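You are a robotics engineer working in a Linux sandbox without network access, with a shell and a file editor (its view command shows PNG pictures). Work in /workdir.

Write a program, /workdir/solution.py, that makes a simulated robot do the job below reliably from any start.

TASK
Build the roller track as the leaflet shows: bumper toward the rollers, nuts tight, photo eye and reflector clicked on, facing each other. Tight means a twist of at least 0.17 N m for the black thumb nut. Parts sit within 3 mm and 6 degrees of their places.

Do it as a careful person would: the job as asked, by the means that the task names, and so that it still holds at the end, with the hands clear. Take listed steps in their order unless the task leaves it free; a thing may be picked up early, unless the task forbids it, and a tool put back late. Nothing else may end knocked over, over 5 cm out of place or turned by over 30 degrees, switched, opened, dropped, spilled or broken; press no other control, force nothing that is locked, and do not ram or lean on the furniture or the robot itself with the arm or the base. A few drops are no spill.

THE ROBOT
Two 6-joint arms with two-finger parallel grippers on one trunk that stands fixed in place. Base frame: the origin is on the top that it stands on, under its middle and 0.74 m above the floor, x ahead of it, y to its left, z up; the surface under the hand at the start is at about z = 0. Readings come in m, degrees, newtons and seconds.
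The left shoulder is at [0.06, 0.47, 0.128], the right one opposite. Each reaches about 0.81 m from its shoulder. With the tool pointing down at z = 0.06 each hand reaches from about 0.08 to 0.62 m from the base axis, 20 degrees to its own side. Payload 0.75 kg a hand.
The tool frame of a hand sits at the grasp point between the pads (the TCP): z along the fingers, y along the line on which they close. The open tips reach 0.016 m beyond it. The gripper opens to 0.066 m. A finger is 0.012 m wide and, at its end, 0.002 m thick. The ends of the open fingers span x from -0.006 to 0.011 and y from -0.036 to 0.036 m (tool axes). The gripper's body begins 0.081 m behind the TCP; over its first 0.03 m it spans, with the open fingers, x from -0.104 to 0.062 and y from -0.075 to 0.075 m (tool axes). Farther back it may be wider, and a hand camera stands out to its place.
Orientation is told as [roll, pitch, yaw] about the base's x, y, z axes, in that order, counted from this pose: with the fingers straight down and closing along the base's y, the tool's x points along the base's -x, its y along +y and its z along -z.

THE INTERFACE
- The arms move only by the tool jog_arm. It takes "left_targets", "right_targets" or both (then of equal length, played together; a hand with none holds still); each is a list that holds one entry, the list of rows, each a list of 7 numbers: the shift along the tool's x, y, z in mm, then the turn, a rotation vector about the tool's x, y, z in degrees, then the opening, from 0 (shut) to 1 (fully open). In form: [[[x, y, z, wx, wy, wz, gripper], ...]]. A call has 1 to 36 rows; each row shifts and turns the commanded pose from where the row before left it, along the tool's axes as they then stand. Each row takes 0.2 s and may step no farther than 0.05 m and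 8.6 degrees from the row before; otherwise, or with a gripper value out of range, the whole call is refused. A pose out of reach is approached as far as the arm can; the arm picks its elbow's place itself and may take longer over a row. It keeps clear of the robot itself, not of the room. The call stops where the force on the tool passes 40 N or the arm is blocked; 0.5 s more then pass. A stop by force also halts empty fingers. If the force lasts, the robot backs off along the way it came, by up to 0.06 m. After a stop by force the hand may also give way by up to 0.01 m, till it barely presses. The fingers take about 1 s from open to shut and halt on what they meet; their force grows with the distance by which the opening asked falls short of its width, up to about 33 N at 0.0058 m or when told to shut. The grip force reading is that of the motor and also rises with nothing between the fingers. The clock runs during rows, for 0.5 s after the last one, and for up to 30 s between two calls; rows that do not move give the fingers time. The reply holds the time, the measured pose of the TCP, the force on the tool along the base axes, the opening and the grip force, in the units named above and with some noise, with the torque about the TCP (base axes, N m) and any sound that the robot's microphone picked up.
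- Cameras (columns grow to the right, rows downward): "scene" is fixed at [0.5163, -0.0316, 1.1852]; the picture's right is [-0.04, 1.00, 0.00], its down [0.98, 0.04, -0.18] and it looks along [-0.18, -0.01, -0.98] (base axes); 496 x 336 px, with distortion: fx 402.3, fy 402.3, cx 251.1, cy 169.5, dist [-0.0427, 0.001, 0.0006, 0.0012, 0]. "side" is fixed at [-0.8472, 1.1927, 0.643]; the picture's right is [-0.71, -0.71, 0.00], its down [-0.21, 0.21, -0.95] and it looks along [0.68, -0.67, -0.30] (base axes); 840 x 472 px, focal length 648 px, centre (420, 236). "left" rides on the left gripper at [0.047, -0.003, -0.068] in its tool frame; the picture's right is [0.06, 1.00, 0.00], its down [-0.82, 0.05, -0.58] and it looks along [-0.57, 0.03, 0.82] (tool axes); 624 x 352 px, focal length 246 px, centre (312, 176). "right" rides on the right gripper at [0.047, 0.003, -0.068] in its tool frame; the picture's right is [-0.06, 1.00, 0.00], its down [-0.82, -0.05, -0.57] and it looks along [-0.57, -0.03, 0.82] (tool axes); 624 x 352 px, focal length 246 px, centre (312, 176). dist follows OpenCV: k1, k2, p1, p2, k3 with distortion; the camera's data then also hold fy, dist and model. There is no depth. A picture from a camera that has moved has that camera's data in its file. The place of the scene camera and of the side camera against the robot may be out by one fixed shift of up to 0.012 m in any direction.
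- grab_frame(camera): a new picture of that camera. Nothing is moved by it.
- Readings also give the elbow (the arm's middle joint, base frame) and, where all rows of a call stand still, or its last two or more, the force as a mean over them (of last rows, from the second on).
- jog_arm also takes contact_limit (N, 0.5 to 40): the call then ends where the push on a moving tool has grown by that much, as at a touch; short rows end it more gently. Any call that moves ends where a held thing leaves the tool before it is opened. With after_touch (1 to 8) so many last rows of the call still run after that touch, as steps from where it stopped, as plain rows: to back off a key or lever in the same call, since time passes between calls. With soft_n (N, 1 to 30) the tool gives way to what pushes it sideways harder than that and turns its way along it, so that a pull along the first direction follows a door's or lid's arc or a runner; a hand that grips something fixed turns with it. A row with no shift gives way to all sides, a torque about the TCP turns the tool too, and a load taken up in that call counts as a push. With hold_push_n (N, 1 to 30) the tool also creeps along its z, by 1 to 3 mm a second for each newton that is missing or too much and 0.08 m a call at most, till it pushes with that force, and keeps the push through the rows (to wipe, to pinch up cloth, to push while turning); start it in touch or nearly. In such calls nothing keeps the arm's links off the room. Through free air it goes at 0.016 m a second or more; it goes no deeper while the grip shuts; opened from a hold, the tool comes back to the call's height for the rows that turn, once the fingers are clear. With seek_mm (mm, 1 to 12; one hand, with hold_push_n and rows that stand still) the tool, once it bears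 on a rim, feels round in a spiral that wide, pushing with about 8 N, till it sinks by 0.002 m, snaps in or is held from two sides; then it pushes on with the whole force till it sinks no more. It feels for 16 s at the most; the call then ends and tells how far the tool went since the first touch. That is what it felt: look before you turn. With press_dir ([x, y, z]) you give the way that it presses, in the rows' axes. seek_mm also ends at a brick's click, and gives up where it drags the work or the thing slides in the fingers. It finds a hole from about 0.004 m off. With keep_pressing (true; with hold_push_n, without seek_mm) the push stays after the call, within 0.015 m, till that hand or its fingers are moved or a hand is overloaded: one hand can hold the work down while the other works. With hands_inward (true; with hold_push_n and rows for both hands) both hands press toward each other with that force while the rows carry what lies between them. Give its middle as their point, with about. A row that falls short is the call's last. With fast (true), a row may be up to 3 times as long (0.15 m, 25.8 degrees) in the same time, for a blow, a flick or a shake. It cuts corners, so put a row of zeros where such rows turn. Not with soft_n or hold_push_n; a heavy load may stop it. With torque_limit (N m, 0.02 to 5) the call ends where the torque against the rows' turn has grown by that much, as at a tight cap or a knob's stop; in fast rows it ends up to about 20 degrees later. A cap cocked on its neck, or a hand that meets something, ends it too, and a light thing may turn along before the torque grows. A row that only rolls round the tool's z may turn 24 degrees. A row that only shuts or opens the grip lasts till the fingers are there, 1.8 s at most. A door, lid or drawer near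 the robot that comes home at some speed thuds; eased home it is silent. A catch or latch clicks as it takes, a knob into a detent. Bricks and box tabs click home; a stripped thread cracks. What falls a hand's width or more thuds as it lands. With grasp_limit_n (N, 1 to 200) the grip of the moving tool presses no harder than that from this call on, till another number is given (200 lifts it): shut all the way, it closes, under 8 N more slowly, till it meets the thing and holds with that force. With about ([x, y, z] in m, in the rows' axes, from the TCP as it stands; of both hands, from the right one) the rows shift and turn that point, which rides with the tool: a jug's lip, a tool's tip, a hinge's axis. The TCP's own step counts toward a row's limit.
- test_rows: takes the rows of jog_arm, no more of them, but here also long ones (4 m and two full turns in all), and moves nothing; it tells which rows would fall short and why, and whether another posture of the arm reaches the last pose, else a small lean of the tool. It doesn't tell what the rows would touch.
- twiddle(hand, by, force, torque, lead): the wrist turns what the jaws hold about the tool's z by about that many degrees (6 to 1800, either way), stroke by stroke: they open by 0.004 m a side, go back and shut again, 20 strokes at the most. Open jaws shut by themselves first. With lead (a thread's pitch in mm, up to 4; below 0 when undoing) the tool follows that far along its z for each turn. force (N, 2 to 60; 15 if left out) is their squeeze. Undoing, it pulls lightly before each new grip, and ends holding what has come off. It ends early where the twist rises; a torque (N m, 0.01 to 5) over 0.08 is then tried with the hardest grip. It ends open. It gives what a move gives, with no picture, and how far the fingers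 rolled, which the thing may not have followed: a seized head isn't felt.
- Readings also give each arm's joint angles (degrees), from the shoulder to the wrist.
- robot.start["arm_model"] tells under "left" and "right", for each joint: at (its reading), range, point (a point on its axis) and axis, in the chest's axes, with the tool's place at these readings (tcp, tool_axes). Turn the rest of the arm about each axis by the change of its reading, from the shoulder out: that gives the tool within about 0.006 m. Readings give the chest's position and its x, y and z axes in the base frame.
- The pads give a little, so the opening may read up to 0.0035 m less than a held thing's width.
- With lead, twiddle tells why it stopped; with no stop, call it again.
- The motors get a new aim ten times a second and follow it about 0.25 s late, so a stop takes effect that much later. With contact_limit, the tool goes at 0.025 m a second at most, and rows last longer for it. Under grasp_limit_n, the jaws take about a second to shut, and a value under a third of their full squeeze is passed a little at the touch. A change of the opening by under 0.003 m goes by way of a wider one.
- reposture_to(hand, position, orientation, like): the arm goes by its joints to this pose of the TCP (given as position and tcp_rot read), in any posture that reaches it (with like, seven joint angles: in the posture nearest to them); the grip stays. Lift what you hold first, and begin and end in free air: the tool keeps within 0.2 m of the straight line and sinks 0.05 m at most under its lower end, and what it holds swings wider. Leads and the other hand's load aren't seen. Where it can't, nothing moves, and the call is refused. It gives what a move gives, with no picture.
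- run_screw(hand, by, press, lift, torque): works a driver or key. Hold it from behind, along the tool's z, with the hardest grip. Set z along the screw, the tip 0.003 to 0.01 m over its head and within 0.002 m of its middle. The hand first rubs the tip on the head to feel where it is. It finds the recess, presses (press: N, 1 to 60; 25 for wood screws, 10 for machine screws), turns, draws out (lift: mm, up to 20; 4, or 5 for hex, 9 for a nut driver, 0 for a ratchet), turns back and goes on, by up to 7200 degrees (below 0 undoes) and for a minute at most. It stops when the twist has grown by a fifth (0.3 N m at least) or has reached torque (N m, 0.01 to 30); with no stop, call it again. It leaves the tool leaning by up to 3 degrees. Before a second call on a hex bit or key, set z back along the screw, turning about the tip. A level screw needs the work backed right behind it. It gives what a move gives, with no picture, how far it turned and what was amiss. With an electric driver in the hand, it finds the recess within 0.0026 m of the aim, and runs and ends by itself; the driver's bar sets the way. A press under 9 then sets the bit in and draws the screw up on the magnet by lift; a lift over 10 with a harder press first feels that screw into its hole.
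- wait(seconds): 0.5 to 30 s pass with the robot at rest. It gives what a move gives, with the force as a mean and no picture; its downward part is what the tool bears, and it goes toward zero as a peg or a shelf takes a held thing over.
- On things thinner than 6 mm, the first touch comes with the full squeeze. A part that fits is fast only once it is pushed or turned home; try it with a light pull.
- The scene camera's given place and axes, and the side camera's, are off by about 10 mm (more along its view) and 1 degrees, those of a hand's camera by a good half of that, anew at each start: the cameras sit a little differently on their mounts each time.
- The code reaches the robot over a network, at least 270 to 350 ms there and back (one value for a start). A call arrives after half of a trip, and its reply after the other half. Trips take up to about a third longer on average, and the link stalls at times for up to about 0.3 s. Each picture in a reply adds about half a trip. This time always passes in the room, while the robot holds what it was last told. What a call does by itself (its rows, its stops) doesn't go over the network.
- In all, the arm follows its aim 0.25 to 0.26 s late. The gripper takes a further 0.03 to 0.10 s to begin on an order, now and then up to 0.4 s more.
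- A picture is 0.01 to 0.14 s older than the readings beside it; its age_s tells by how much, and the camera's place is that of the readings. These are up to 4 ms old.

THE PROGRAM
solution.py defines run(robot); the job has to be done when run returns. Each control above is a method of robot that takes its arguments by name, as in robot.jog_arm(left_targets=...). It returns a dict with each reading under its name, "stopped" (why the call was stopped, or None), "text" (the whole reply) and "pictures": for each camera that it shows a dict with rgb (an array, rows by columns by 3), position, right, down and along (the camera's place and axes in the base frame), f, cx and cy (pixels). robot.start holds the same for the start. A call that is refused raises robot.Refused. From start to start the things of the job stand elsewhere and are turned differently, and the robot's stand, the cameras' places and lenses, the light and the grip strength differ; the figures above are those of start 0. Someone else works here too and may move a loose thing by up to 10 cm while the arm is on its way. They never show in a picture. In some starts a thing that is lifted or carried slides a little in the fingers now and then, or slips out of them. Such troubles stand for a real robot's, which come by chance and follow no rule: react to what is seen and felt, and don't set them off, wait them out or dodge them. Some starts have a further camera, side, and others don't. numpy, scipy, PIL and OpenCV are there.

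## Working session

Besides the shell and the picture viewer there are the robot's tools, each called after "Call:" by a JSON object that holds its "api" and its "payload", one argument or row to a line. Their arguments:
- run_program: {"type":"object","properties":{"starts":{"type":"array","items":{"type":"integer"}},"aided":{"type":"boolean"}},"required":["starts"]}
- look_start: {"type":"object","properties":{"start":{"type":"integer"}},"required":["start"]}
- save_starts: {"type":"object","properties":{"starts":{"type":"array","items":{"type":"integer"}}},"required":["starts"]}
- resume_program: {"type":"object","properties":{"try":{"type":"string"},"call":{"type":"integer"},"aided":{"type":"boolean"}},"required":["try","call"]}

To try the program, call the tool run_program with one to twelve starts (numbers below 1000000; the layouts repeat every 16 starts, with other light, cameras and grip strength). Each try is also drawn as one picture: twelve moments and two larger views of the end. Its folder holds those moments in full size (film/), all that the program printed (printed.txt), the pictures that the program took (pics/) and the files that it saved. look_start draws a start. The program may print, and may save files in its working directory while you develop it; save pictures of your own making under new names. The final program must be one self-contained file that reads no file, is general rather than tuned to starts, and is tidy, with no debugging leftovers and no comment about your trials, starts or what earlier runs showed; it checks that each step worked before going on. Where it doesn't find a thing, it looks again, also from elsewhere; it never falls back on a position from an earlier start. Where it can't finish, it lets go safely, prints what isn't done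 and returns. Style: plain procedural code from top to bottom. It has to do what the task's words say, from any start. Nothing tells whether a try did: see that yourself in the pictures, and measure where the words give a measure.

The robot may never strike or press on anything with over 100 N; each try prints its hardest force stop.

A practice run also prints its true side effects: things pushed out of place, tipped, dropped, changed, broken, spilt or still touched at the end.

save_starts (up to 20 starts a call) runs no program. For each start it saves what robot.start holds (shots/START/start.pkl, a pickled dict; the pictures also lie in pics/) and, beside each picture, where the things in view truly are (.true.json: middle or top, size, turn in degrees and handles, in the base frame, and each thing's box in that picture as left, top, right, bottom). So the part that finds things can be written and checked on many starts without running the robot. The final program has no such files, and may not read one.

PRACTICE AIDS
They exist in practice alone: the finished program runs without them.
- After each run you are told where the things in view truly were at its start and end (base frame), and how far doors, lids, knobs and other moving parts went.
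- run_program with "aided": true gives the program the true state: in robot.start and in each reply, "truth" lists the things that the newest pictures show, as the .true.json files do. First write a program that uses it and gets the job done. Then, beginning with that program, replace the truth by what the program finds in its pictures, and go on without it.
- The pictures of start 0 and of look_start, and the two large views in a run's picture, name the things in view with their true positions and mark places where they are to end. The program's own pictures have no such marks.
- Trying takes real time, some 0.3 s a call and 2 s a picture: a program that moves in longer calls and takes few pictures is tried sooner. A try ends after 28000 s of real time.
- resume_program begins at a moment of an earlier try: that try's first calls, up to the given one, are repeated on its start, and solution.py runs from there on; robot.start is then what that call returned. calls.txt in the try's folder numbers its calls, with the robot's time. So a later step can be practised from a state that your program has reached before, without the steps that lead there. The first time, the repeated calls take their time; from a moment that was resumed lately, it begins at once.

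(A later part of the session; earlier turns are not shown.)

```bash
cd /workdir && wc -l src/*.py dev/*.py tools/*.py && cat src/a_geo.py src/b_shapes.py
```

```text
   168 src/a_geo.py
    60 src/b_shapes.py
   227 src/c_see.py
   243 src/d_arm.py
   277 src/e_plan.py
   118 src/f_move.py
   408 src/g_find.py
   453 src/h_work.py
    14 dev/alias.py
    25 dev/bed.py
    22 dev/close.py
     8 dev/crop.py
     7 dev/det.py
    43 dev/e1.py
    10 dev/e10.py
    28 dev/e11.py
    28 dev/e12.py
    30 dev/e13.py
    16 dev/e14.py
    16 dev/e2.py
    16 dev/e3.py
    17 dev/e4.py
    16 dev/e5.py
    33 dev/e6.py
    17 dev/e7.py
    13 dev/e8.py
    28 dev/e9.py
    45 dev/fing.py
    27 dev/fric.py
    40 dev/fric2.py
    16 dev/full.py
    81 dev/hook.py
    17 dev/inhand.py
    24 dev/kin.py
    25 dev/kin2.py
    33 dev/kin3.py
    17 dev/leaf.py
    14 dev/leaf2.py
    54 dev/mock.py
    23 dev/mos.py
    22 dev/nutcases.py
    18 dev/nutfit.py
    48 dev/parts.py
    12 dev/peg.py
    20 dev/plan1.py
     5 dev/plan2.py
    13 dev/pv.py
    20 dev/rolfit.py
    15 dev/rolvar.py
    13 dev/small.py
    28 dev/start.py
    15 dev/stopfit.py
    14 dev/sv.py
     8 dev/tmp.py
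     9 dev/tru.py
    49 dev/x0.py
     6 tools/calls.py
    81 tools/dv.py
    12 tools/grid.py
     5 tools/mk.py
    11 tools/plot.py
    10 tools/sheet.py
    15 tools/show.py
    14 tools/smoke.py
     2 tools/sub.py
     8 tools/tr.py
     6 tools/up.py
  3236 total
"""Builds the roller track: strips, rollers, end stop, guide rails, nuts, photo eye and reflector.

Lengths are in mm and poses are 4 x 4 matrices. The readings of the arms are degrees off, so every
grip and every fit is aimed by matching the edges of a model of the part to a hand camera's picture.
"""
import functools

import cv2
import numpy as np
from scipy.spatial import ConvexHull
from scipy.spatial.transform import Rotation

cv2.setNumThreads(1)
X, Y, Z = np.eye(3)


# ---------------------------------------------------------------- poses

def pose(shift=(0, 0, 0), turn=(0, 0, 0)):
    """Pose from a shift and a rotation vector in degrees."""
    T = np.eye(4)
    T[:3, :3] = cv2.Rodrigues(np.radians(np.array(turn, float)))[0]
    T[:3, 3] = shift
    return T


def step(v):
    return pose(v[:3], v[3:])


def unstep(T):
    return np.r_[T[:3, 3], np.degrees(Rotation.from_matrix(T[:3, :3]).as_rotvec())]


def frame(x, z, origin):
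    """Pose with the given z axis, and with its x axis as near to x as can be."""
    z = unit(z)
    y = unit(np.cross(z, x))
    T = np.eye(4)
    T[:3] = np.c_[np.cross(y, z), y, z, origin]
    return T


def inv(T):
    return np.linalg.inv(T)


def adjoint(T):
    """Takes small steps from the frame of T to the frame that T is given in."""
    R = T[:3, :3]
    return np.block([[R, np.radians(np.cross(T[:3, 3], R.T).T)], [0 * R, R]])


def carry(T, points):
    return np.asarray(points, float) @ T[:3, :3].T + T[:3, 3]


def norm(v):
    return np.sqrt(np.einsum('...i,...i', v, v))


def unit(v):
    return np.asarray(v, float) / (norm(v)[..., None] + 1e-12)


def angle(a, b):
    return np.degrees(np.arccos(np.clip(unit(a) @ unit(b), -1, 1)))


def heading(v):
    return np.degrees(np.arctan2(v[1], v[0]))


def shifted(T, by):
    return pose(by) @ T


def turned(T, turn, about):
    return pose(about, turn) @ pose(-np.asarray(about, float)) @ T


def spin(axis, degrees):
    return pose(turn=np.asarray(axis) * degrees)


def loose(T, about, mm, degrees):
    """A spread for track: likely shifts along and turns about the axes of the frame that T is given in."""
    sizes = np.diag(np.r_[np.ones(3) * mm, np.ones(3) * degrees])
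    return adjoint(inv(T) @ pose(carry(T, about))) @ sizes


# ---------------------------------------------------------------- shapes
# A shape holds points on its edges (place, tangent and the normals of the two faces that meet there),
# tubes, whose outline depends on the view, and convex solids, which hide what lies behind them.

def solid(corners):
    """Its first point is its middle, and the second the corner farthest from there."""
    middle = np.mean(corners, axis=0)
    corners = np.array([middle, *sorted(corners, key=lambda corner: -norm(corner - middle))])
    planes = np.unique(ConvexHull(corners).equations.round(4), axis=0)
    return dict(edges=[], tubes=[], solids=[(corners, planes)])


def edge(a, b, n1, n2, gap=2.0):
    a, b = np.array(a, float), np.array(b, float)
    count = max(1, int(norm(b - a) / gap + 0.37))
    places = a + np.outer((np.arange(count) + 0.5) / count, b - a)
    return dict(edges=[np.c_[places, np.tile(np.r_[unit(b - a), n1, n2], (count, 1))]], tubes=[], solids=[])


def join(*shapes):
    return {key: [item for shape in shapes for item in shape[key]] for key in ('edges', 'tubes', 'solids')}


def moved(shape, T):
    R = T[:3, :3]
    return dict(edges=[np.c_[carry(T, e[:, :3]), (e[:, 3:].reshape(-1, 3) @ R.T).reshape(-1, 9)] for e in shape['edges']],
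                tubes=[(carry(T, a), carry(T, b), r) for a, b, r in shape['tubes']],
                solids=[(carry(T, corners), planes @ inv(T)) for corners, planes in shape['solids']])


def prism(profile, y0, y1, foot=True):
    """Edges of a profile, given counterclockwise in x and z, drawn out along y."""
    points = [np.array([x, 0.0, z]) for x, z in profile]
    sides = list(zip(points, points[1:] + points[:1]))
    normals = [unit(np.cross(Y, b - a)) for a, b in sides]
    pieces = []
    for i, (a, b) in enumerate(sides):
        if foot or normals[i][2] > -0.9:
            pieces += [edge(a + y * Y, b + y * Y, normals[i], side * Y) for y, side in ((y0, -1), (y1, 1))]
        if foot or min(normals[i][2], normals[i - 1][2]) > -0.9:
            pieces.append(edge(a + y0 * Y, a + y1 * Y, normals[i], normals[i - 1]))
    return join(*pieces)


def block(xs, ys, zs):
    return solid([(x, y, z) for x in xs for y in ys for z in zs])


def box(xs, ys, zs, foot=True):
    (x0, x1), (y0, y1), (z0, z1) = sorted(xs), sorted(ys), sorted(zs)
    return join(prism([(x0, z0), (x1, z0), (x1, z1), (x0, z1)], y0, y1, foot), block(xs, ys, zs))


def ring(x, y, z, radius, up=1, outer=1):
    turn = np.linspace(0, 2 * np.pi, int(8 + 3.3 * radius), endpoint=False)
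    out = np.c_[np.cos(turn), np.sin(turn), 0 * turn]
    points = np.c_[[x, y, z] + radius * out, np.cross(Z, out), np.tile(up * Z, (len(out), 1)), out if outer else 0 * out]
    return dict(edges=[points], tubes=[], solids=[])


def cylinder(x, y, radius, z0, z1, foot=True):
    turn = np.linspace(0, 2 * np.pi, 12, endpoint=False)
    body = solid([(x + radius * np.cos(t), y + radius * np.sin(t), z) for t in turn for z in (z0, z1)])
    body['tubes'] = [(np.array([x, y, z0], float), np.array([x, y, z1], float), radius)]
    return join(body, ring(x, y, z1, radius), *([ring(x, y, z0, radius, -1)] if foot else []))


def cloud(shape, gap=3.0):
    """Points on the surfaces of a shape's solids."""
    points = []
    for corners, _ in shape['solids']:
        for a, b, c in corners[ConvexHull(corners).simplices]:
            count = int(max(norm(b - a), norm(c - a), norm(c - b)) / gap) + 1
            u, v = np.mgrid[:count + 1, :count + 1].reshape(2, -1, 1) / count
            points.append((a + u * (b - a) + v * (c - a))[(u + v)[:, 0] < 1.001])
    points = np.vstack(points)
    return points[np.unique((points * 1.3 / gap).round(), axis=0, return_index=True)[1]]


def fingers(opening):
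    """The fingers and the gripper's front in the tool's frame."""
    blade = [(8.4, 0, 16), (-1.2, 0, 16), (8.4, 1.9, 16), (-1.2, 1.9, 16), (-32, 8.6, -68), (-32, 38, -68),
             (19.5, 25.6, -38.8), (18.5, 5.6, -38.8), (19.5, 38, -68), (18.5, 8.6, -68)]
    root = [(x, y, z) for x, z in ((15, -37), (22, -44), (26, -49), (27.5, -54), (27, -75), (15, -75)) for y in (6, 36)]
    return join(*(solid([(x, side * (opening / 2 + y), z) for x, y, z in part]) for part in (blade, root) for side in (-1, 1)))


def finger_edges(opening):
    lines = [((8.4, 0, 16), (-1.2, 0, 16), 0.8), ((-1.2, 0, 16), (-25.7, 6.8, -50.8), 2), ((8.4, 1.9, 16), (19.5, 25.6, -38.8), 2)]
    return join(*(edge(*[(x, side * (opening / 2 + y), z) for x, y, z in (a, b)], X, -Z, gap) for a, b, gap in lines for side in (-1, 1)))


def bed_shape():
    """The origin lies on the table amid the four studs, and x points to the end stop."""
    pieces = [box((-150, 176.7), (-75.3, 75.3), (0.3, 9.4))]
    for side in (-1, 1):
        post = [(151, 59), (158.3, 59), (158.3, 68.7), (165.5, 68.7), (165.5, 59), (172.8, 59), (172.8, 74.8), (151, 74.8)]
        pieces += [box((-142.4, 142.4), (58 * side, 72 * side), (9.4, 18.1), False),
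                   box((28, 56), (75.3 * side, 109 * side), (0.3, 9)),
                   cylinder(42, 97 * side, 7, 9, 36.7), cylinder(42, 97 * side, 3.75, 36.7, 45.5),
                   cylinder(-105, 65 * side, 2.7, 18, 66), cylinder(105, 65 * side, 2.7, 18, 66),
                   moved(prism([(x, y * side) for x, y in post[::side]], -42, -9.4), pose(turn=(-90, 0, 0))),
                   block((151, 158.3), (59 * side, 74.8 * side), (9, 42)), block((165.5, 172.8), (59 * side, 74.8 * side), (9, 42)),
                   block((158.3, 165.5), (68.7 * side, 74.8 * side), (9, 42))]
    return join(*pieces)


def strip_shape():
    notches = 35 * (np.arange(8) - 3.5)
    profile = [(-142.5, 0), (142.5, 0), (142.5, 20)]
    for x in notches[::-1]:
        profile += [(x + 5.5, 20), (x + 3.7, 18), (x + 3.7, 9), (x - 3.7, 9), (x - 3.7, 18), (x - 5.5, 20)]
    teeth = zip(np.r_[-142.5, notches + 3.7], np.r_[notches - 3.7, 142.5])
    return join(prism(profile + [(-142.5, 20)], -7, 7), block((-142.5, 142.5), (-7, 7), (0, 9)),
                *(solid([(x, y, z) for x, z in ((a, 9), (b, 9), (a, 18), (b, 18), (a + 1.8, 20), (b - 1.8, 20)) for y in (-7, 7)]) for a, b in teeth),
                *(ring(x, 0, z, 3.3, up, 0) for x in (-105, 105) for z, up in ((0, -1), (20, 1))))


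def roller_shape():
    end = join(ring(0, 0, 55.9, 9.7), ring(0, 0, 56.2, 8.3, 1, 0), ring(0, 0, 56.2, 2.95, 1, 0), cylinder(0, 0, 2.95, 56.2, 69, False))
    return join(moved(dict(cylinder(0, 0, 10, -55, 55), edges=[]), ALONG_X), moved(end, ALONG_X), moved(end, inv(ALONG_X)))


ALONG_X = pose(turn=(0, 90, 0))
TRAY = 8
BED = bed_shape()
STRIP = strip_shape()
RAIL = join(box((-142.5, 142.5), (-7, 7), (0, 12)), *(ring(x, 0, z, 3.3, up, 0) for x in (-105, 105) for z, up in ((0, -1), (12, 1))))
ROLLER = roller_shape()
STOP = join(box((-68, 68), (-3, 3), (0, 52)), box((-40, 40), (3, 9), (33.2, 47)))
NUT = join(cylinder(0, 0, 11.3, 4, 12.8), ring(0, 0, 12.8, 3.2, 1, 0), cylinder(0, 0, 8.7, 0, 4), ring(0, 0, 0, 3.2, -1, 0))
SOCKET = ring(0, 0, 0, 4.2, -1, 0)
EYE = join(box((-9.6, 9.6), (-12.7, 12.7), (0, 33.5)), SOCKET, moved(cylinder(0, 0, 6.7, 9.6, 13), pose((0, 0, 24.4)) @ ALONG_X))
REFLECTOR = join(box((-7.6, 7.6), (-14.6, 14.6), (0, 35.4)), SOCKET, box((7.6, 9.5), (-13.6, 13.6), (12.9, 35.2)))
LEAFLET = moved(box((0, 1.5), (-210, 210), (0, 300)), pose(turn=(0, 32, 0)))
BODY = join(block((-30, 30), (-79, 79), (-115, -74)), block((-35, 35), (-40, 40), (-215, -115)), block((30, 64), (-16, 16), (-112, -58)),
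            solid([(x, y, z) for x, z in ((-30, -100), (-100, -82), (-135, -115), (-135, -160), (-30, -160)) for y in (-28, 28)]))
```

```bash
cd /workdir && cat src/c_see.py
```

```text
# ---------------------------------------------------------------- matching shapes to pictures

def prepare(raw):
    """A picture without distortion, with its camera's pose as read and its edge strengths."""
    rgb = np.ascontiguousarray(raw['rgb'])
    f, centre = raw['f'], np.array([raw['cx'], raw['cy']]) - 0.5
    if 'dist' in raw:
        given = np.array([[f, 0, centre[0]], [0, raw['fy'], centre[1]], [0, 0, 1]])
        rgb = cv2.undistort(rgb, given, np.array(raw['dist'], float), None, np.array([[f, 0, centre[0]], [0, f, centre[1]], [0, 0, 1]]))
    tone = cv2.GaussianBlur(np.sqrt(rgb.astype(np.float32) + 4), (0, 0), 0.6)
    du, dv = (cv2.Sobel(tone, cv2.CV_32F, a, 1 - a, ksize=3, scale=1 / 8) for a in (1, 0))
    grain = max(0.02, float(np.median(norm(du))))
    read = frame(np.array(raw['right'], float), np.array(raw['along'], float), np.array(raw['position']) * 1000)
    du, dv = du / grain, dv / grain
    return dict(rgb=rgb, f=f, centre=centre, read=read, pose=read, ridges=ridges(du, dv), du=(32 * du).astype(np.int16), dv=(32 * dv).astype(np.int16))


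def project(pic, points):
    """Pixels of points given in the camera's frame."""
    return pic['centre'] + pic['f'] * points[..., :2] / np.maximum(points[..., 2:], 1)


def sample(image, pixels):
    count = pixels.size // 2
    padded = np.zeros((count // 100 + 1, 100, 2), np.float32)
    padded.reshape(-1, 2)[:count] = pixels.reshape(-1, 2)
    values = cv2.remap(image, padded, None, cv2.INTER_LINEAR).reshape(-1, *image.shape[2:])
    return values[:count].reshape(pixels.shape[:-1] + image.shape[2:])


def hidden(eye, points, solids, margin=0.0):
    """Which points lie behind or in one of the solids, as seen from the eye."""
    rays = points - eye
    length = norm(rays)
    rays = rays / length[:, None]
    out = np.zeros(len(points), bool)
    middles, farthest = np.reshape([corners[:2] for corners, _ in solids], (-1, 2, 3)).transpose(1, 0, 2) - eye
    passing = (middles @ rays.T) ** 2 > (norm(middles) ** 2 - (norm(farthest - middles) + 3) ** 2)[:, None]
    for k in np.flatnonzero(passing.any(1)):
        planes, near = solids[k][1], np.flatnonzero(passing[k] & ~out)
        slope = planes[:, :3] @ rays[near].T + 1e-9
        cross = -(planes[:, :3] @ eye + planes[:, 3] - margin)[:, None] / slope
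        enter = np.where(slope < 0, cross, 0).max(0)
        leave = np.where(slope > 0, cross, np.inf).min(0)
        out[near] = enter < np.minimum(leave, length[near])
    return out


def outline(pic, shape, T, others=(), gap=2.5):
    """Points and tangents, in the shape's frame, of the edges that the picture shows when the shape is at T."""
    view = inv(pic['pose']) @ T
    eye = inv(view)[:3, 3]
    edges = np.vstack(shape['edges'])
    sight = unit(eye - edges[:, :3])
    facing = np.maximum((sight * edges[:, 6:9]).sum(1), (sight * edges[:, 9:]).sum(1))
    found = [edges[(facing > 0.03) & (np.abs((sight * edges[:, 3:6]).sum(1)) < 0.97), :6]]
    for a, b, radius in shape['tubes']:
        axis = unit(b - a)
        out = eye - a - axis * ((eye - a) @ axis)
        if norm(out) > 2 * radius:
            near = radius / norm(out)
            for side in (-1, 1):
                rim = radius * (near * unit(out) + side * np.sqrt(1 - near ** 2) * np.cross(axis, unit(out)))
                found.append(edge(a + rim, b + rim, Z, Z)['edges'][0][:, :6])
    found = np.vstack(found)
    seen = carry(view, found[:, :3])
    pixels = project(pic, seen)
    ahead = project(pic, seen + found[:, 3:] @ view[:3, :3].T) - pixels
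    keep = (seen[:, 2] > 20) & (pixels > 3).all(1) & (pixels < np.array(pic['rgb'].shape[1::-1]) - 4).all(1)
    spacing = norm(ahead) * 2 / gap
    keep &= (np.arange(len(found)) * 0.618) % 1 < spacing
    found = found[keep]
    points = carry(T, found[:, :3])
    eye = pic['pose'][:3, 3]
    keep = ~hidden(eye, points, moved(dict(shape, edges=[], tubes=[]), T)['solids'] + list(others), -0.3)
    keep &= ~hidden(np.zeros(3), carry(inv(pic['pose']), points), pic.get('fingers', ()), pic.get('margin', 0.6))
    return found[keep]


def linearise(pic, T, found):
    """Pixels and normals of edge points, and how the pixels move with a small step of the shape in its own frame."""
    view = inv(pic['pose']) @ T
    R = view[:3, :3]
    seen = carry(view, found[:, :3])
    pixels = project(pic, seen)
    lens = np.zeros((len(seen), 2, 3))
    lens[:, 0, 0] = lens[:, 1, 1] = 1
    lens[:, :, 2] = -seen[:, :2] / seen[:, 2:]
    lens = (lens * (pic['f'] / seen[:, 2])[:, None, None]) @ R
    tangent = unit(np.einsum('nij,nj->ni', lens, found[:, 3:]))
    moves = np.concatenate([lens, np.radians(np.cross(found[:, None, :3], lens))], 2)
    return pixels, tangent[:, ::-1] * [1, -1], moves


def ridges(du, dv):
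    """The pixels that lie on edges: column, row, exact place as a complex number, and direction of the normal."""
    uu, uv, vv = (cv2.GaussianBlur(np.einsum('ijk,ijk->ij', a, b), (3, 3), 0) for a, b in ((du, du), (du, dv), (dv, dv)))
    strength = np.sqrt(np.einsum('ijk,ijk->ij', du, du) + np.einsum('ijk,ijk->ij', dv, dv))
    v, u = np.nonzero(strength > 4)
    turn, top = 0.5 * np.arctan2(2 * uv[v, u], uu[v, u] - vv[v, u]), strength[v, u]
    before, after = (sample(strength, np.c_[u + k * np.cos(turn), v + k * np.sin(turn)]) for k in (-1, 1))
    exact = u + 1j * v + np.exp(1j * turn) * 0.5 * (before - after) / np.minimum(before - 2 * top + after, -1e-6)
    return [column[(top >= before) & (top > after)] for column in (u, v, exact.astype(np.complex64), turn)]


def edge_field(pic, low, high, directions):
    """For each of these twelfths of a half turn, and each pixel in a window: the nearest edge pixel that has such a normal."""
    u, v, exact, turn = pic['ridges']
    inside = (u >= low[0]) & (u < high[0]) & (v >= low[1]) & (v < high[1])
    u, v, exact, turn = u[inside] - low[0], v[inside] - low[1], exact[inside] - complex(*low), turn[inside]
    field = np.full((len(directions), high[1] - low[1], high[0] - low[0]), -1e3, np.complex64)
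    for layer, k in zip(field, directions):
        mine = np.cos(2 * (turn - k * np.pi / 12)) > 0.83
        if mine.any():
            blank = np.ones(layer.shape, np.uint8)
            blank[v[mine], u[mine]] = 0
            layer[:] = exact[mine][cv2.distanceTransformWithLabels(blank, cv2.DIST_L2, 3, labelType=cv2.DIST_LABEL_PIXEL)[1] - 1]
    return field


def telling(normals, moves, spread):
    """Weights that let the few points which alone fix some direction count as much as the many on long edges."""
    J = np.einsum('ni,nij->nj', normals, moves) @ spread
    share = np.ones(len(J))
    for _ in range(3):
        share = np.sqrt(share * ((J @ np.linalg.inv((J.T * share) @ J / len(J) + 0.3 * np.eye(J.shape[1]))) * J).sum(1) + 1e-9)
        share = np.minimum(share / share.mean(), 4)
    return share / share.mean()


def search(pic, pixels, normals, moves, spread, tries):
    """Likely steps of the shape, best first: many random steps within the spread are each drawn to the nearest edges."""
    share = telling(normals, moves, spread).cumsum()
    pick = np.searchsorted(share, (np.arange(150) + 0.5) / 150 * share[-1])
    pixels, normals, moves = pixels[pick], normals[pick] @ [1, 1j], moves[pick] @ spread
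    low, high = np.clip([(pixels - 3 * norm(moves)).min(0) - 8, (pixels + 3 * norm(moves)).max(0) + 8], 0, pic['rgb'].shape[1::-1]).astype(int)
    directions, layer = np.unique((np.angle(normals) * 12 / np.pi).round() % 12, return_inverse=True)
    field = edge_field(pic, low, high, directions)
    height, width = field.shape[1:]
    layer = layer * height * width
    moves = (moves[:, 0] + 1j * moves[:, 1]).astype(np.complex64)
    pixels, normals = ((pixels - low) @ [1, 1j]).astype(np.complex64), normals.astype(np.complex64).conj()
    J = (moves * normals[:, None]).real
    free = J.shape[1]
    pairs = (J[:, :, None] * J[:, None, :]).reshape(len(J), -1)
    wide = float(np.sqrt((J ** 2).sum(1).mean()))
    steps = np.random.default_rng(0).normal(size=(int(np.clip(40 * wide, 60, 900)), free)).astype(np.float32) * 1.2
    steps[0] = 0
    for soft in (5, 4, 3, 3, 2, 2, 1.5, 1.5, 1, 1, 1):
        soft = min(soft, max(1, 0.6 * wide))
        at = pixels + steps @ moves.T
        way = field.ravel()[layer + (at.imag + 0.5).astype(int).clip(0, height - 1) * width + (at.real + 0.5).astype(int).clip(0, width - 1)] - at
        near = 1 / (1 + (way.real ** 2 + way.imag ** 2) / (2 * soft * soft))
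        merit = near.mean(1) - 0.003 * (steps ** 2).sum(1)
        order = np.argsort(-merit)[:max(60, int(0.75 * len(steps)))]
        steps, trust, way = steps[order], near[order] ** 2 / (soft * soft), (way[order] * normals).real
        told = (trust @ pairs).reshape(-1, free, free) + np.eye(free, dtype=np.float32)
        steps = steps + np.float32(1.3) * np.linalg.solve(told, ((trust * way) @ J - steps)[..., None])[..., 0]
    chosen = steps[:1]
    for candidate in steps:
        if len(chosen) < tries and np.abs((chosen - candidate) @ J.T).max(1).min() > 1.5:
            chosen = np.vstack([chosen, candidate])
    return chosen @ spread.T


def nearest_edges(pic, pixels, normals, reach):
    """For each point, the way along its normal to the most likely edge, and how clear that edge is."""
    ways = np.arange(-reach - 1, reach + 1.1, 0.5)
    line = pixels[:, None] + normals[:, None] * ways[:, None]
    du, dv = sample(pic['du'], line) / 32, sample(pic['dv'], line) / 32
    nu, nv = normals[:, 0, None, None], normals[:, 1, None, None]
    across, along = norm(du * nu + dv * nv), norm(du * nv - dv * nu)
    clear = across ** 2 / (across ** 2 + 25) * (across ** 2 / (across ** 2 + along ** 2 + 1e-6)) ** 3
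    peak = (across[:, 2:-2] >= across[:, 1:-3]) & (across[:, 2:-2] > across[:, 3:-1])
    best = (peak * clear[:, 2:-2] * np.exp(-(ways[2:-2] / reach) ** 2 * 1.5)).argmax(1) + 2
    rows = np.arange(len(best))
    before, top, after = (across[rows, best + k] for k in (-2, 0, 2))
    way = ways[best] + np.clip(0.5 * (before - after) / np.minimum(before - 2 * top + after, -1e-6), -0.5, 0.5)
    return way, clear[rows, best] * peak[rows, best - 2]


def settle(pic, T, found, origin, spread):
    """Refines a pose on the nearest edges. Gives it with the share of its outline that shows, and what the picture tells."""
    weight = np.linalg.inv(spread @ spread.T + 1e-6 * np.eye(6))
    for reach in (2.5, 2, 1.5):
        pixels, normals, moves = linearise(pic, T, found)
        way, clear = nearest_edges(pic, pixels, normals, reach)
        J = np.einsum('ni,nij->nj', normals, moves)
        off, change = unstep(inv(origin) @ T), np.zeros(6)
        for _ in range(3):
            trust = clear / (1 + ((way - J @ change) / (0.4 * reach)) ** 2) ** 2 * min(1, 150 / len(J))
            told = (J.T * trust) @ J
            change = np.linalg.solve(told + weight, (J.T * trust) @ way - weight @ off)
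        T = T @ step(change)
    off = off + change
    match = float(np.mean(telling(normals, moves, spread) * clear * np.exp(-((way - J @ change) / 0.9) ** 2)))
    seen = off + np.linalg.solve(told + 1e-6 * np.eye(6), (J.T * trust) @ (way - J @ change))
    return dict(pose=T, match=match, merit=match - 0.003 * off @ weight @ off, told=told, seen=seen, count=len(found))


def track(pic, shape, T, spread, others=(), tries=3, origin=None):
    """Matches a shape to a picture, near the pose T. The columns of spread are the likely steps in the shape's frame."""
    best = dict(pose=T, match=0.0, merit=-1.0, told=np.zeros((6, 6)), seen=np.zeros(6), count=0)
    found = outline(pic, shape, T, others)
    if len(found) < 8:
        return best
    for start in search(pic, *linearise(pic, T, found), spread, tries):
        start = T @ step(start)
        shown = outline(pic, shape, start, others)
        if len(shown) >= 8:
            best = max(best, settle(pic, start, shown, *(origin or (T, spread))), key=lambda fit: fit['merit'])
    return best


def hunt(pic, shape, T, spread, others=()):
    """Like track, but starts from several poses where the spread covers many pixels."""
    found = outline(pic, shape, T, others)
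    wide = np.sqrt(((linearise(pic, T, found)[2] @ spread) ** 2).sum((1, 2)).mean()) if len(found) else 0
    if wide < 12:
        return track(pic, shape, T, spread, others)
    starts = np.random.default_rng(1).normal(size=(min(int(wide / 3), 12), 6)) * 0.6
    starts[0] = 0
    fits = [track(pic, shape, T @ step(spread @ start), 0.6 * spread, others, 3, (T, spread)) for start in starts]
    best = max(fits, key=lambda fit: fit['merit'])
    return max(best, track(pic, shape, best['pose'], spread * 5 / wide, others, 3, (T, spread)), key=lambda fit: fit['merit'])
```

```bash
cd /workdir && cat src/d_arm.py
```

```text
# ---------------------------------------------------------------- the arms and what is known of them

HANDS = ('left', 'right')
SHOULDER = dict(left=np.array([60, 470, 128.0]), right=np.array([60, -470, 128.0]))
MOUNT = dict(left=frame([0.0597, 0.9982, 0], [-0.5735, 0.0342, 0.8185], [47.1, -2.86, -69.3]),
             right=frame([-0.0597, 0.9982, 0], [-0.5735, -0.0342, 0.8185], [46.8, 2.8, -67.9]))
AXES = (Z, Y, Y, Z, Y, Z)
CORNERS = np.array([(0, 0, 0), (64, 0, -85), *((x, y * side, z) for x, y, z in ((0, 79, -95), (-135, 28, -115), (-135, 28, -160)) for side in (-1, 1))])
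SLACK = np.array([0.17, 0.64, 0.46, 0.12, 0.2, 0.15])   # friction lets each joint rest about this many degrees from its aim
SHAKE = np.array([0.1, 0.17, 0.2, 0.14, 0.19, 0.17])    # and each move ends about this far off
LOCAL = np.array([0.4, 0.4, 0.4, 0.12, 0.12, 0.12])     # what offsets of the joints leave unexplained
ERRORS = dict(left=slice(0, 15), right=slice(15, 30))   # of each arm: six joint offsets, a shift of its base, a local error
arms = {}
world = {}


class Setback(Exception):
    """A step did not go as planned and has to be taken up again."""


def joints(hand, T):
    """Waist, shoulder, elbow and the three wrist joints, for one pose or many."""
    wrist = T[..., :3, 3] - 199.8 * T[..., :3, 2] - SHOULDER[hand]
    waist = np.arctan2(wrist[..., 1], wrist[..., 0])
    bend = np.arccos(np.clip((norm(wrist) ** 2 - 306 ** 2 - 300 ** 2) / (2 * 306 * 300), -1, 1))
    lift = np.arctan2(norm(wrist[..., :2]), wrist[..., 2]) - np.arctan2(300 * np.sin(bend), 306 + 300 * np.cos(bend))
    across = np.stack([-np.sin(waist), np.cos(waist), 0 * waist], -1)
    forearm = np.stack([np.sin(lift + bend) * np.cos(waist), np.sin(lift + bend) * np.sin(waist), np.cos(lift + bend)], -1)
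    R = np.stack([np.cross(across, forearm), across, forearm], -2) @ T[..., :3, :3]
    return np.degrees(np.stack([waist, lift, bend, np.arctan2(R[..., 1, 2], R[..., 0, 2]), np.arccos(np.clip(R[..., 2, 2], -1, 1)),
                                np.arctan2(R[..., 2, 1], -R[..., 2, 0])], -1))


def links(hand, angles):
    """The pose behind each joint's link. The last is the tool's."""
    poses = [pose(SHOULDER[hand])]
    for axis, turn, length in zip(AXES, angles, (0, 306, 300, 0, 0, 199.8)):
        poses.append(poses[-1] @ pose(turn=axis * turn) @ pose(length * Z))
    return poses


def jacobian(hand, angles):
    """The step, in the base frame, that a degree of each joint gives the tool."""
    return np.transpose([adjoint(T) @ np.r_[0, 0, 0, axis] for T, axis in zip(links(hand, angles), AXES)])


def true_pose(hand, read):
    error = world['errors'][ERRORS[hand]]
    return shifted(links(hand, joints(hand, read) + error[:6])[-1], error[6:9]) @ step(error[9:])


def joints_for(hand, T):
    """The joint readings at which the tool truly is at T."""
    error = world['errors'][ERRORS[hand]]
    return joints(hand, shifted(T @ inv(step(error[9:])), -error[6:9])) - error[:6]


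def tool(hand):
    return true_pose(hand, arms[hand]['read'])


def strain(hand, T):
    """Zero for an easy pose, growing toward the limits of the joints, and endless beyond them or close to the arm's own foot."""
    angles = joints_for(hand, T)
    left = np.minimum(angles - [-160, -85, 20, -100, 15, -168], [160, 78, 158, 100, 122, 168] - angles)
    corners = CORNERS @ np.swapaxes(T[..., :3, :3], -1, -2) + T[..., None, :3, 3] - SHOULDER[hand]
    cramped = ((norm(corners[..., :2]) < 100) & (corners[..., 2] < 120)).any(-1)
    return np.where(cramped | (left.min(-1) < 0), np.inf, (np.maximum(0, 1 - left / [10, 10, 30, 40, 12, 30]) ** 2).sum(-1))


def note(reply):
    for hand in HANDS:
        if hand + '_position' in reply:
            read = pose(np.array(reply[hand + '_position']) * 1000)
            read[:3, :3] = Rotation.from_euler('xyz', reply[hand + '_tcp_rot'], degrees=True).as_matrix() * [-1, 1, -1]
            arms[hand].update(read=read, opening=reply[hand + '_opening'] * 1000, force=np.array(reply[hand + '_ft_force']))
    world['heard'] += ''.join(reply['text'].split('heard:')[1:])
    return reply


def held(hand):
    return next((thing for thing in world['things'] if thing['on'] == hand), None)


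def lose(thing, why):
    world['lost'] = middle(thing)
    if thing['on'] in HANDS or over_bed(middle(thing)):
        world['strays'].add(thing['kind'])
    world['things'] = [t for t in world['things'] if t is not thing]
    raise Setback(f"the {thing['kind']} {why}")


def play(hand, aims, grip=None, **options):
    """Sends the aims as rows. Gives the reply to the last call."""
    arm = arms[hand]
    arm['grip'] = arm['grip'] if grip is None else float(np.clip(grip / 66, 0, 1))
    for first in range(0, len(aims), 36):
        part = aims[first:first + 36]
        rows = [unstep(inv(a) @ b).round(4).tolist() + [arm['grip']] for a, b in zip([arm['aim']] + part, part)]
        reply = note(world['robot'].jog_arm(**{hand + '_targets': [rows]}, **options))
        arm['aim'] = part[-1]
        if reply['stopped']:
            lose_aim(hand)
            break
    for thing in filter(None, map(held, HANDS)):
        if arms[thing['on']]['opening'] < thing['width'] - 5:
            lose(thing, 'slipped out of the fingers')
    if reply['stopped'] and 'torque_limit' not in options:
        raise Setback(reply['stopped'])
    return reply


def lose_aim(hand):
    """After a stop, the aim is only known to be near the tool."""
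    arm = arms[hand]
    spread = jacobian(hand, joints(hand, arm['read'])) * (SLACK + 0.5)
    arm['aim'] = arm['read']
    arm['lag_doubt'][:6] = arm['lag_doubt'][:, :6] = 0
    arm['lag_doubt'][:6, :6] = spread @ spread.T


def sag_and_slack(hand, angles):
    """How far each joint sags from its aim, and how far friction holds it from there. The shoulder's grow with its load."""
    upper, fore = np.sin(np.radians(np.cumsum(angles[1:3])))
    load = max(0.77 * upper + 0.5 * fore, 0.1)
    return np.array([0, 1.17 * load - 0.14, 0.45 * fore, 0, 0, 0]) + arms[hand]['sag'], (SLACK + np.eye(6)[1] * 0.66 * (load - 0.67)) * arms[hand]['slack']


def learn_lag(hand, miss, lead, swept):
    """Shares out what the joints missed by among the aim itself, their sag hereabouts, and their friction."""
    arm = arms[hand]
    kept = np.r_[np.ones(6), np.full(6, np.exp(-swept / 30 - 0.03)), np.ones(6)]
    doubt = arm['lag_doubt'] * np.outer(kept, kept) + np.diag((1 - kept ** 2) * np.tile(SHAKE, 3) ** 2)
    J = jacobian(hand, joints(hand, arm['read']))
    doubt[:6, :6] += (J * np.maximum(np.abs(miss) - 1, 0.01) ** 2) @ J.T
    H = np.c_[inv(J), np.eye(6), -np.diag(lead)]
    gain = doubt @ H.T @ inv(H @ doubt @ H.T + np.diag(SHAKE ** 2))
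    change = gain @ miss
    arm.update(aim=links(hand, joints(hand, arm['aim']) + inv(J) @ change[:6])[-1], sag=arm['sag'] * kept[6] + change[6:12],
               slack=(arm['slack'] + change[12:]).clip(0.6, 1.5), lag_doubt=doubt - gain @ H @ doubt)


def spaced(poses, mm, degrees):
    """Poses along the straight legs between the given ones, in steps no longer than these."""
    out = []
    for a, b in zip(poses, poses[1:]):
        leg = unstep(inv(a) @ b)
        count = int(max(norm(leg[:3]) / mm, norm(leg[3:]) / degrees)) + 1
        out += [a @ step(leg * (k + 1) / count) for k in range(count)]
    return out


def follow(hand, path, grip=None, mm=45.0, free=True, **options):
    """Moves the tool through true poses. Each joint's aim leads by what its friction takes, and makes up for its sag."""
    arm = arms[hand]
    first = at = joints(hand, arm['read'])
    lead, aims = np.zeros(6), [arm['aim']]
    for T in spaced([tool(hand)] + path, mm * 0.8, 6.5):
        wanted = joints_for(hand, T)
        sag, slack = sag_and_slack(hand, wanted)
        lead = (lead + (wanted - at) * slack / SHAKE).clip(-slack, slack)
        at = wanted
        aims.append(links(hand, wanted + lead - sag)[-1])
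    reply = play(hand, spaced(aims, 49, 8.5), grip, **options)
    if 'out of reach' in reply['text'] and norm(tool(hand)[:3, 3] - path[-1][:3, 3]) > 10:
        raise Setback(f'the {hand} arm does not get there')
    if free:
        learn_lag(hand, joints(hand, arm['read']) - at, lead, np.abs(at - first).max())
    return reply


def hold_at(hand, T, mm, high, points):
    """Brings the tool to T, until these points of the tool are that near to their places, sideways and in height."""
    for ease in (1, 1, 1, 1.25, 1.5, 1.75, 2, 2.5):
        off = np.reshape(carry(tool(hand), points) - carry(T, points), (-1, 3))
        if norm(off[:, :2]).max() < mm * ease and np.abs(off[:, 2]).max() < high * ease:
            return
        follow(hand, [T])
    raise Setback(f'the {hand} hand does not come to its place')


def within_reach(hand, T):
    """The pose, drawn toward the shoulder as far as is needed."""
    wrist = T[:3, 3] - 199.8 * T[:3, 2] - SHOULDER[hand]
    out = norm(wrist[:2])
    return shifted(T, np.r_[wrist[:2] / out * min(0, np.sqrt(max(590 ** 2 - wrist[2] ** 2, 0)) - out), 0])


def look(hand):
    """A picture from a hand's camera, with the best guess of where it was taken."""
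    arm, local = arms[hand], slice(ERRORS[hand].stop - 6, ERRORS[hand].stop)
    pic = prepare(world['robot'].grab_frame(camera=hand)['pictures'][hand])
    arm['read'] = pic['read'] @ inv(MOUNT[hand])
    way = unstep(inv(arm['looked']) @ arm['read'])
    kept = np.ones(33)
    kept[local] = np.exp(-norm(way[:3]) / 150 - norm(way[3:]) / 40)
    world['errors'] = world['errors'] * kept
    world['doubt'] = world['doubt'] * np.outer(kept, kept)
    world['doubt'][local, local] += np.diag((1 - kept[local] ** 2) * LOCAL ** 2)
    arm['looked'] = arm['read']
    pic.update(hand=hand, pose=tool(hand) @ arm['mount'], fingers=moved(fingers(arm['opening']), inv(arm['mount']))['solids'])
    return pic


def find_mount(hand, pic):
    """Where the camera truly sits, from the fingers in its picture."""
    pic = dict(pic, pose=MOUNT[hand], fingers=())
    fits = [track(pic, finger_edges(arms[hand]['opening']), pose(z * Z), np.diag([4, 3, 3, 0.4, 0.4, 0.4])) for z in range(-15, 16, 5)]
    best = max(fits, key=lambda fit: fit['match'])
    arms[hand]['mount'] = inv(best['pose']) @ MOUNT[hand]
    return best['match']


def sight_bed(pic):
    """Matches the bed to a hand's picture, and learns from it where the bed is and how the arm's readings err."""
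    hand, bed = pic['hand'], world['bed']
    angles = joints(hand, arms[hand]['read']) + world['errors'][ERRORS[hand]][:6]
    H = np.zeros((6, 33))
    H[:, ERRORS[hand]] = -adjoint(inv(bed)) @ np.c_[jacobian(hand, angles), np.eye(6)[:, :3], adjoint(tool(hand))]
    H[[0, 1, 5], [30, 31, 32]] = 1
    spread = np.linalg.cholesky(H @ world['doubt'] @ H.T)
    fit = hunt(pic, built(), bed, 1.5 * spread, blocking(pic, [t for t in world['things'] if not part_of_frame(t)], False))
    if fit['match'] > 0.3:
        world['doubt'] = np.linalg.inv(np.linalg.inv(world['doubt']) + H.T @ fit['told'] @ H)
        change = world['doubt'] @ H.T @ fit['told'] @ fit['seen']
        world['errors'] = world['errors'] + np.r_[change[:30], 0, 0, 0]
        world['bed'] = bed @ pose((change[30], change[31], 0), change[32] * Z)
        pic['pose'] = tool(hand) @ arms[hand]['mount']
    return fit


def begin(robot):
    arm_doubt = np.r_[1, 0.6, 0.6, 3, 2.2, 2.2, 6, 4, 1.5, LOCAL]
    world.update(robot=robot, bed=pose(-999 * Z), errors=np.zeros(33), doubt=np.diag(np.r_[arm_doubt, arm_doubt, 10, 10, 1.5] ** 2), heard='',
                 things=[], pegs=[], bare=False, surveys=0, lost=None, strays=set(), misses=[], bad_grips=[])
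    for hand in HANDS:
        arms[hand] = dict(grip=1.0, mount=MOUNT[hand], sag=np.zeros(6), slack=np.ones(6), lag_doubt=np.diag(np.r_[np.zeros(6), SHAKE, np.full(6, 0.2)] ** 2))
    note(robot.start)
    for hand in HANDS:
        lose_aim(hand)
        arms[hand]['looked'] = arms[hand]['read']
```

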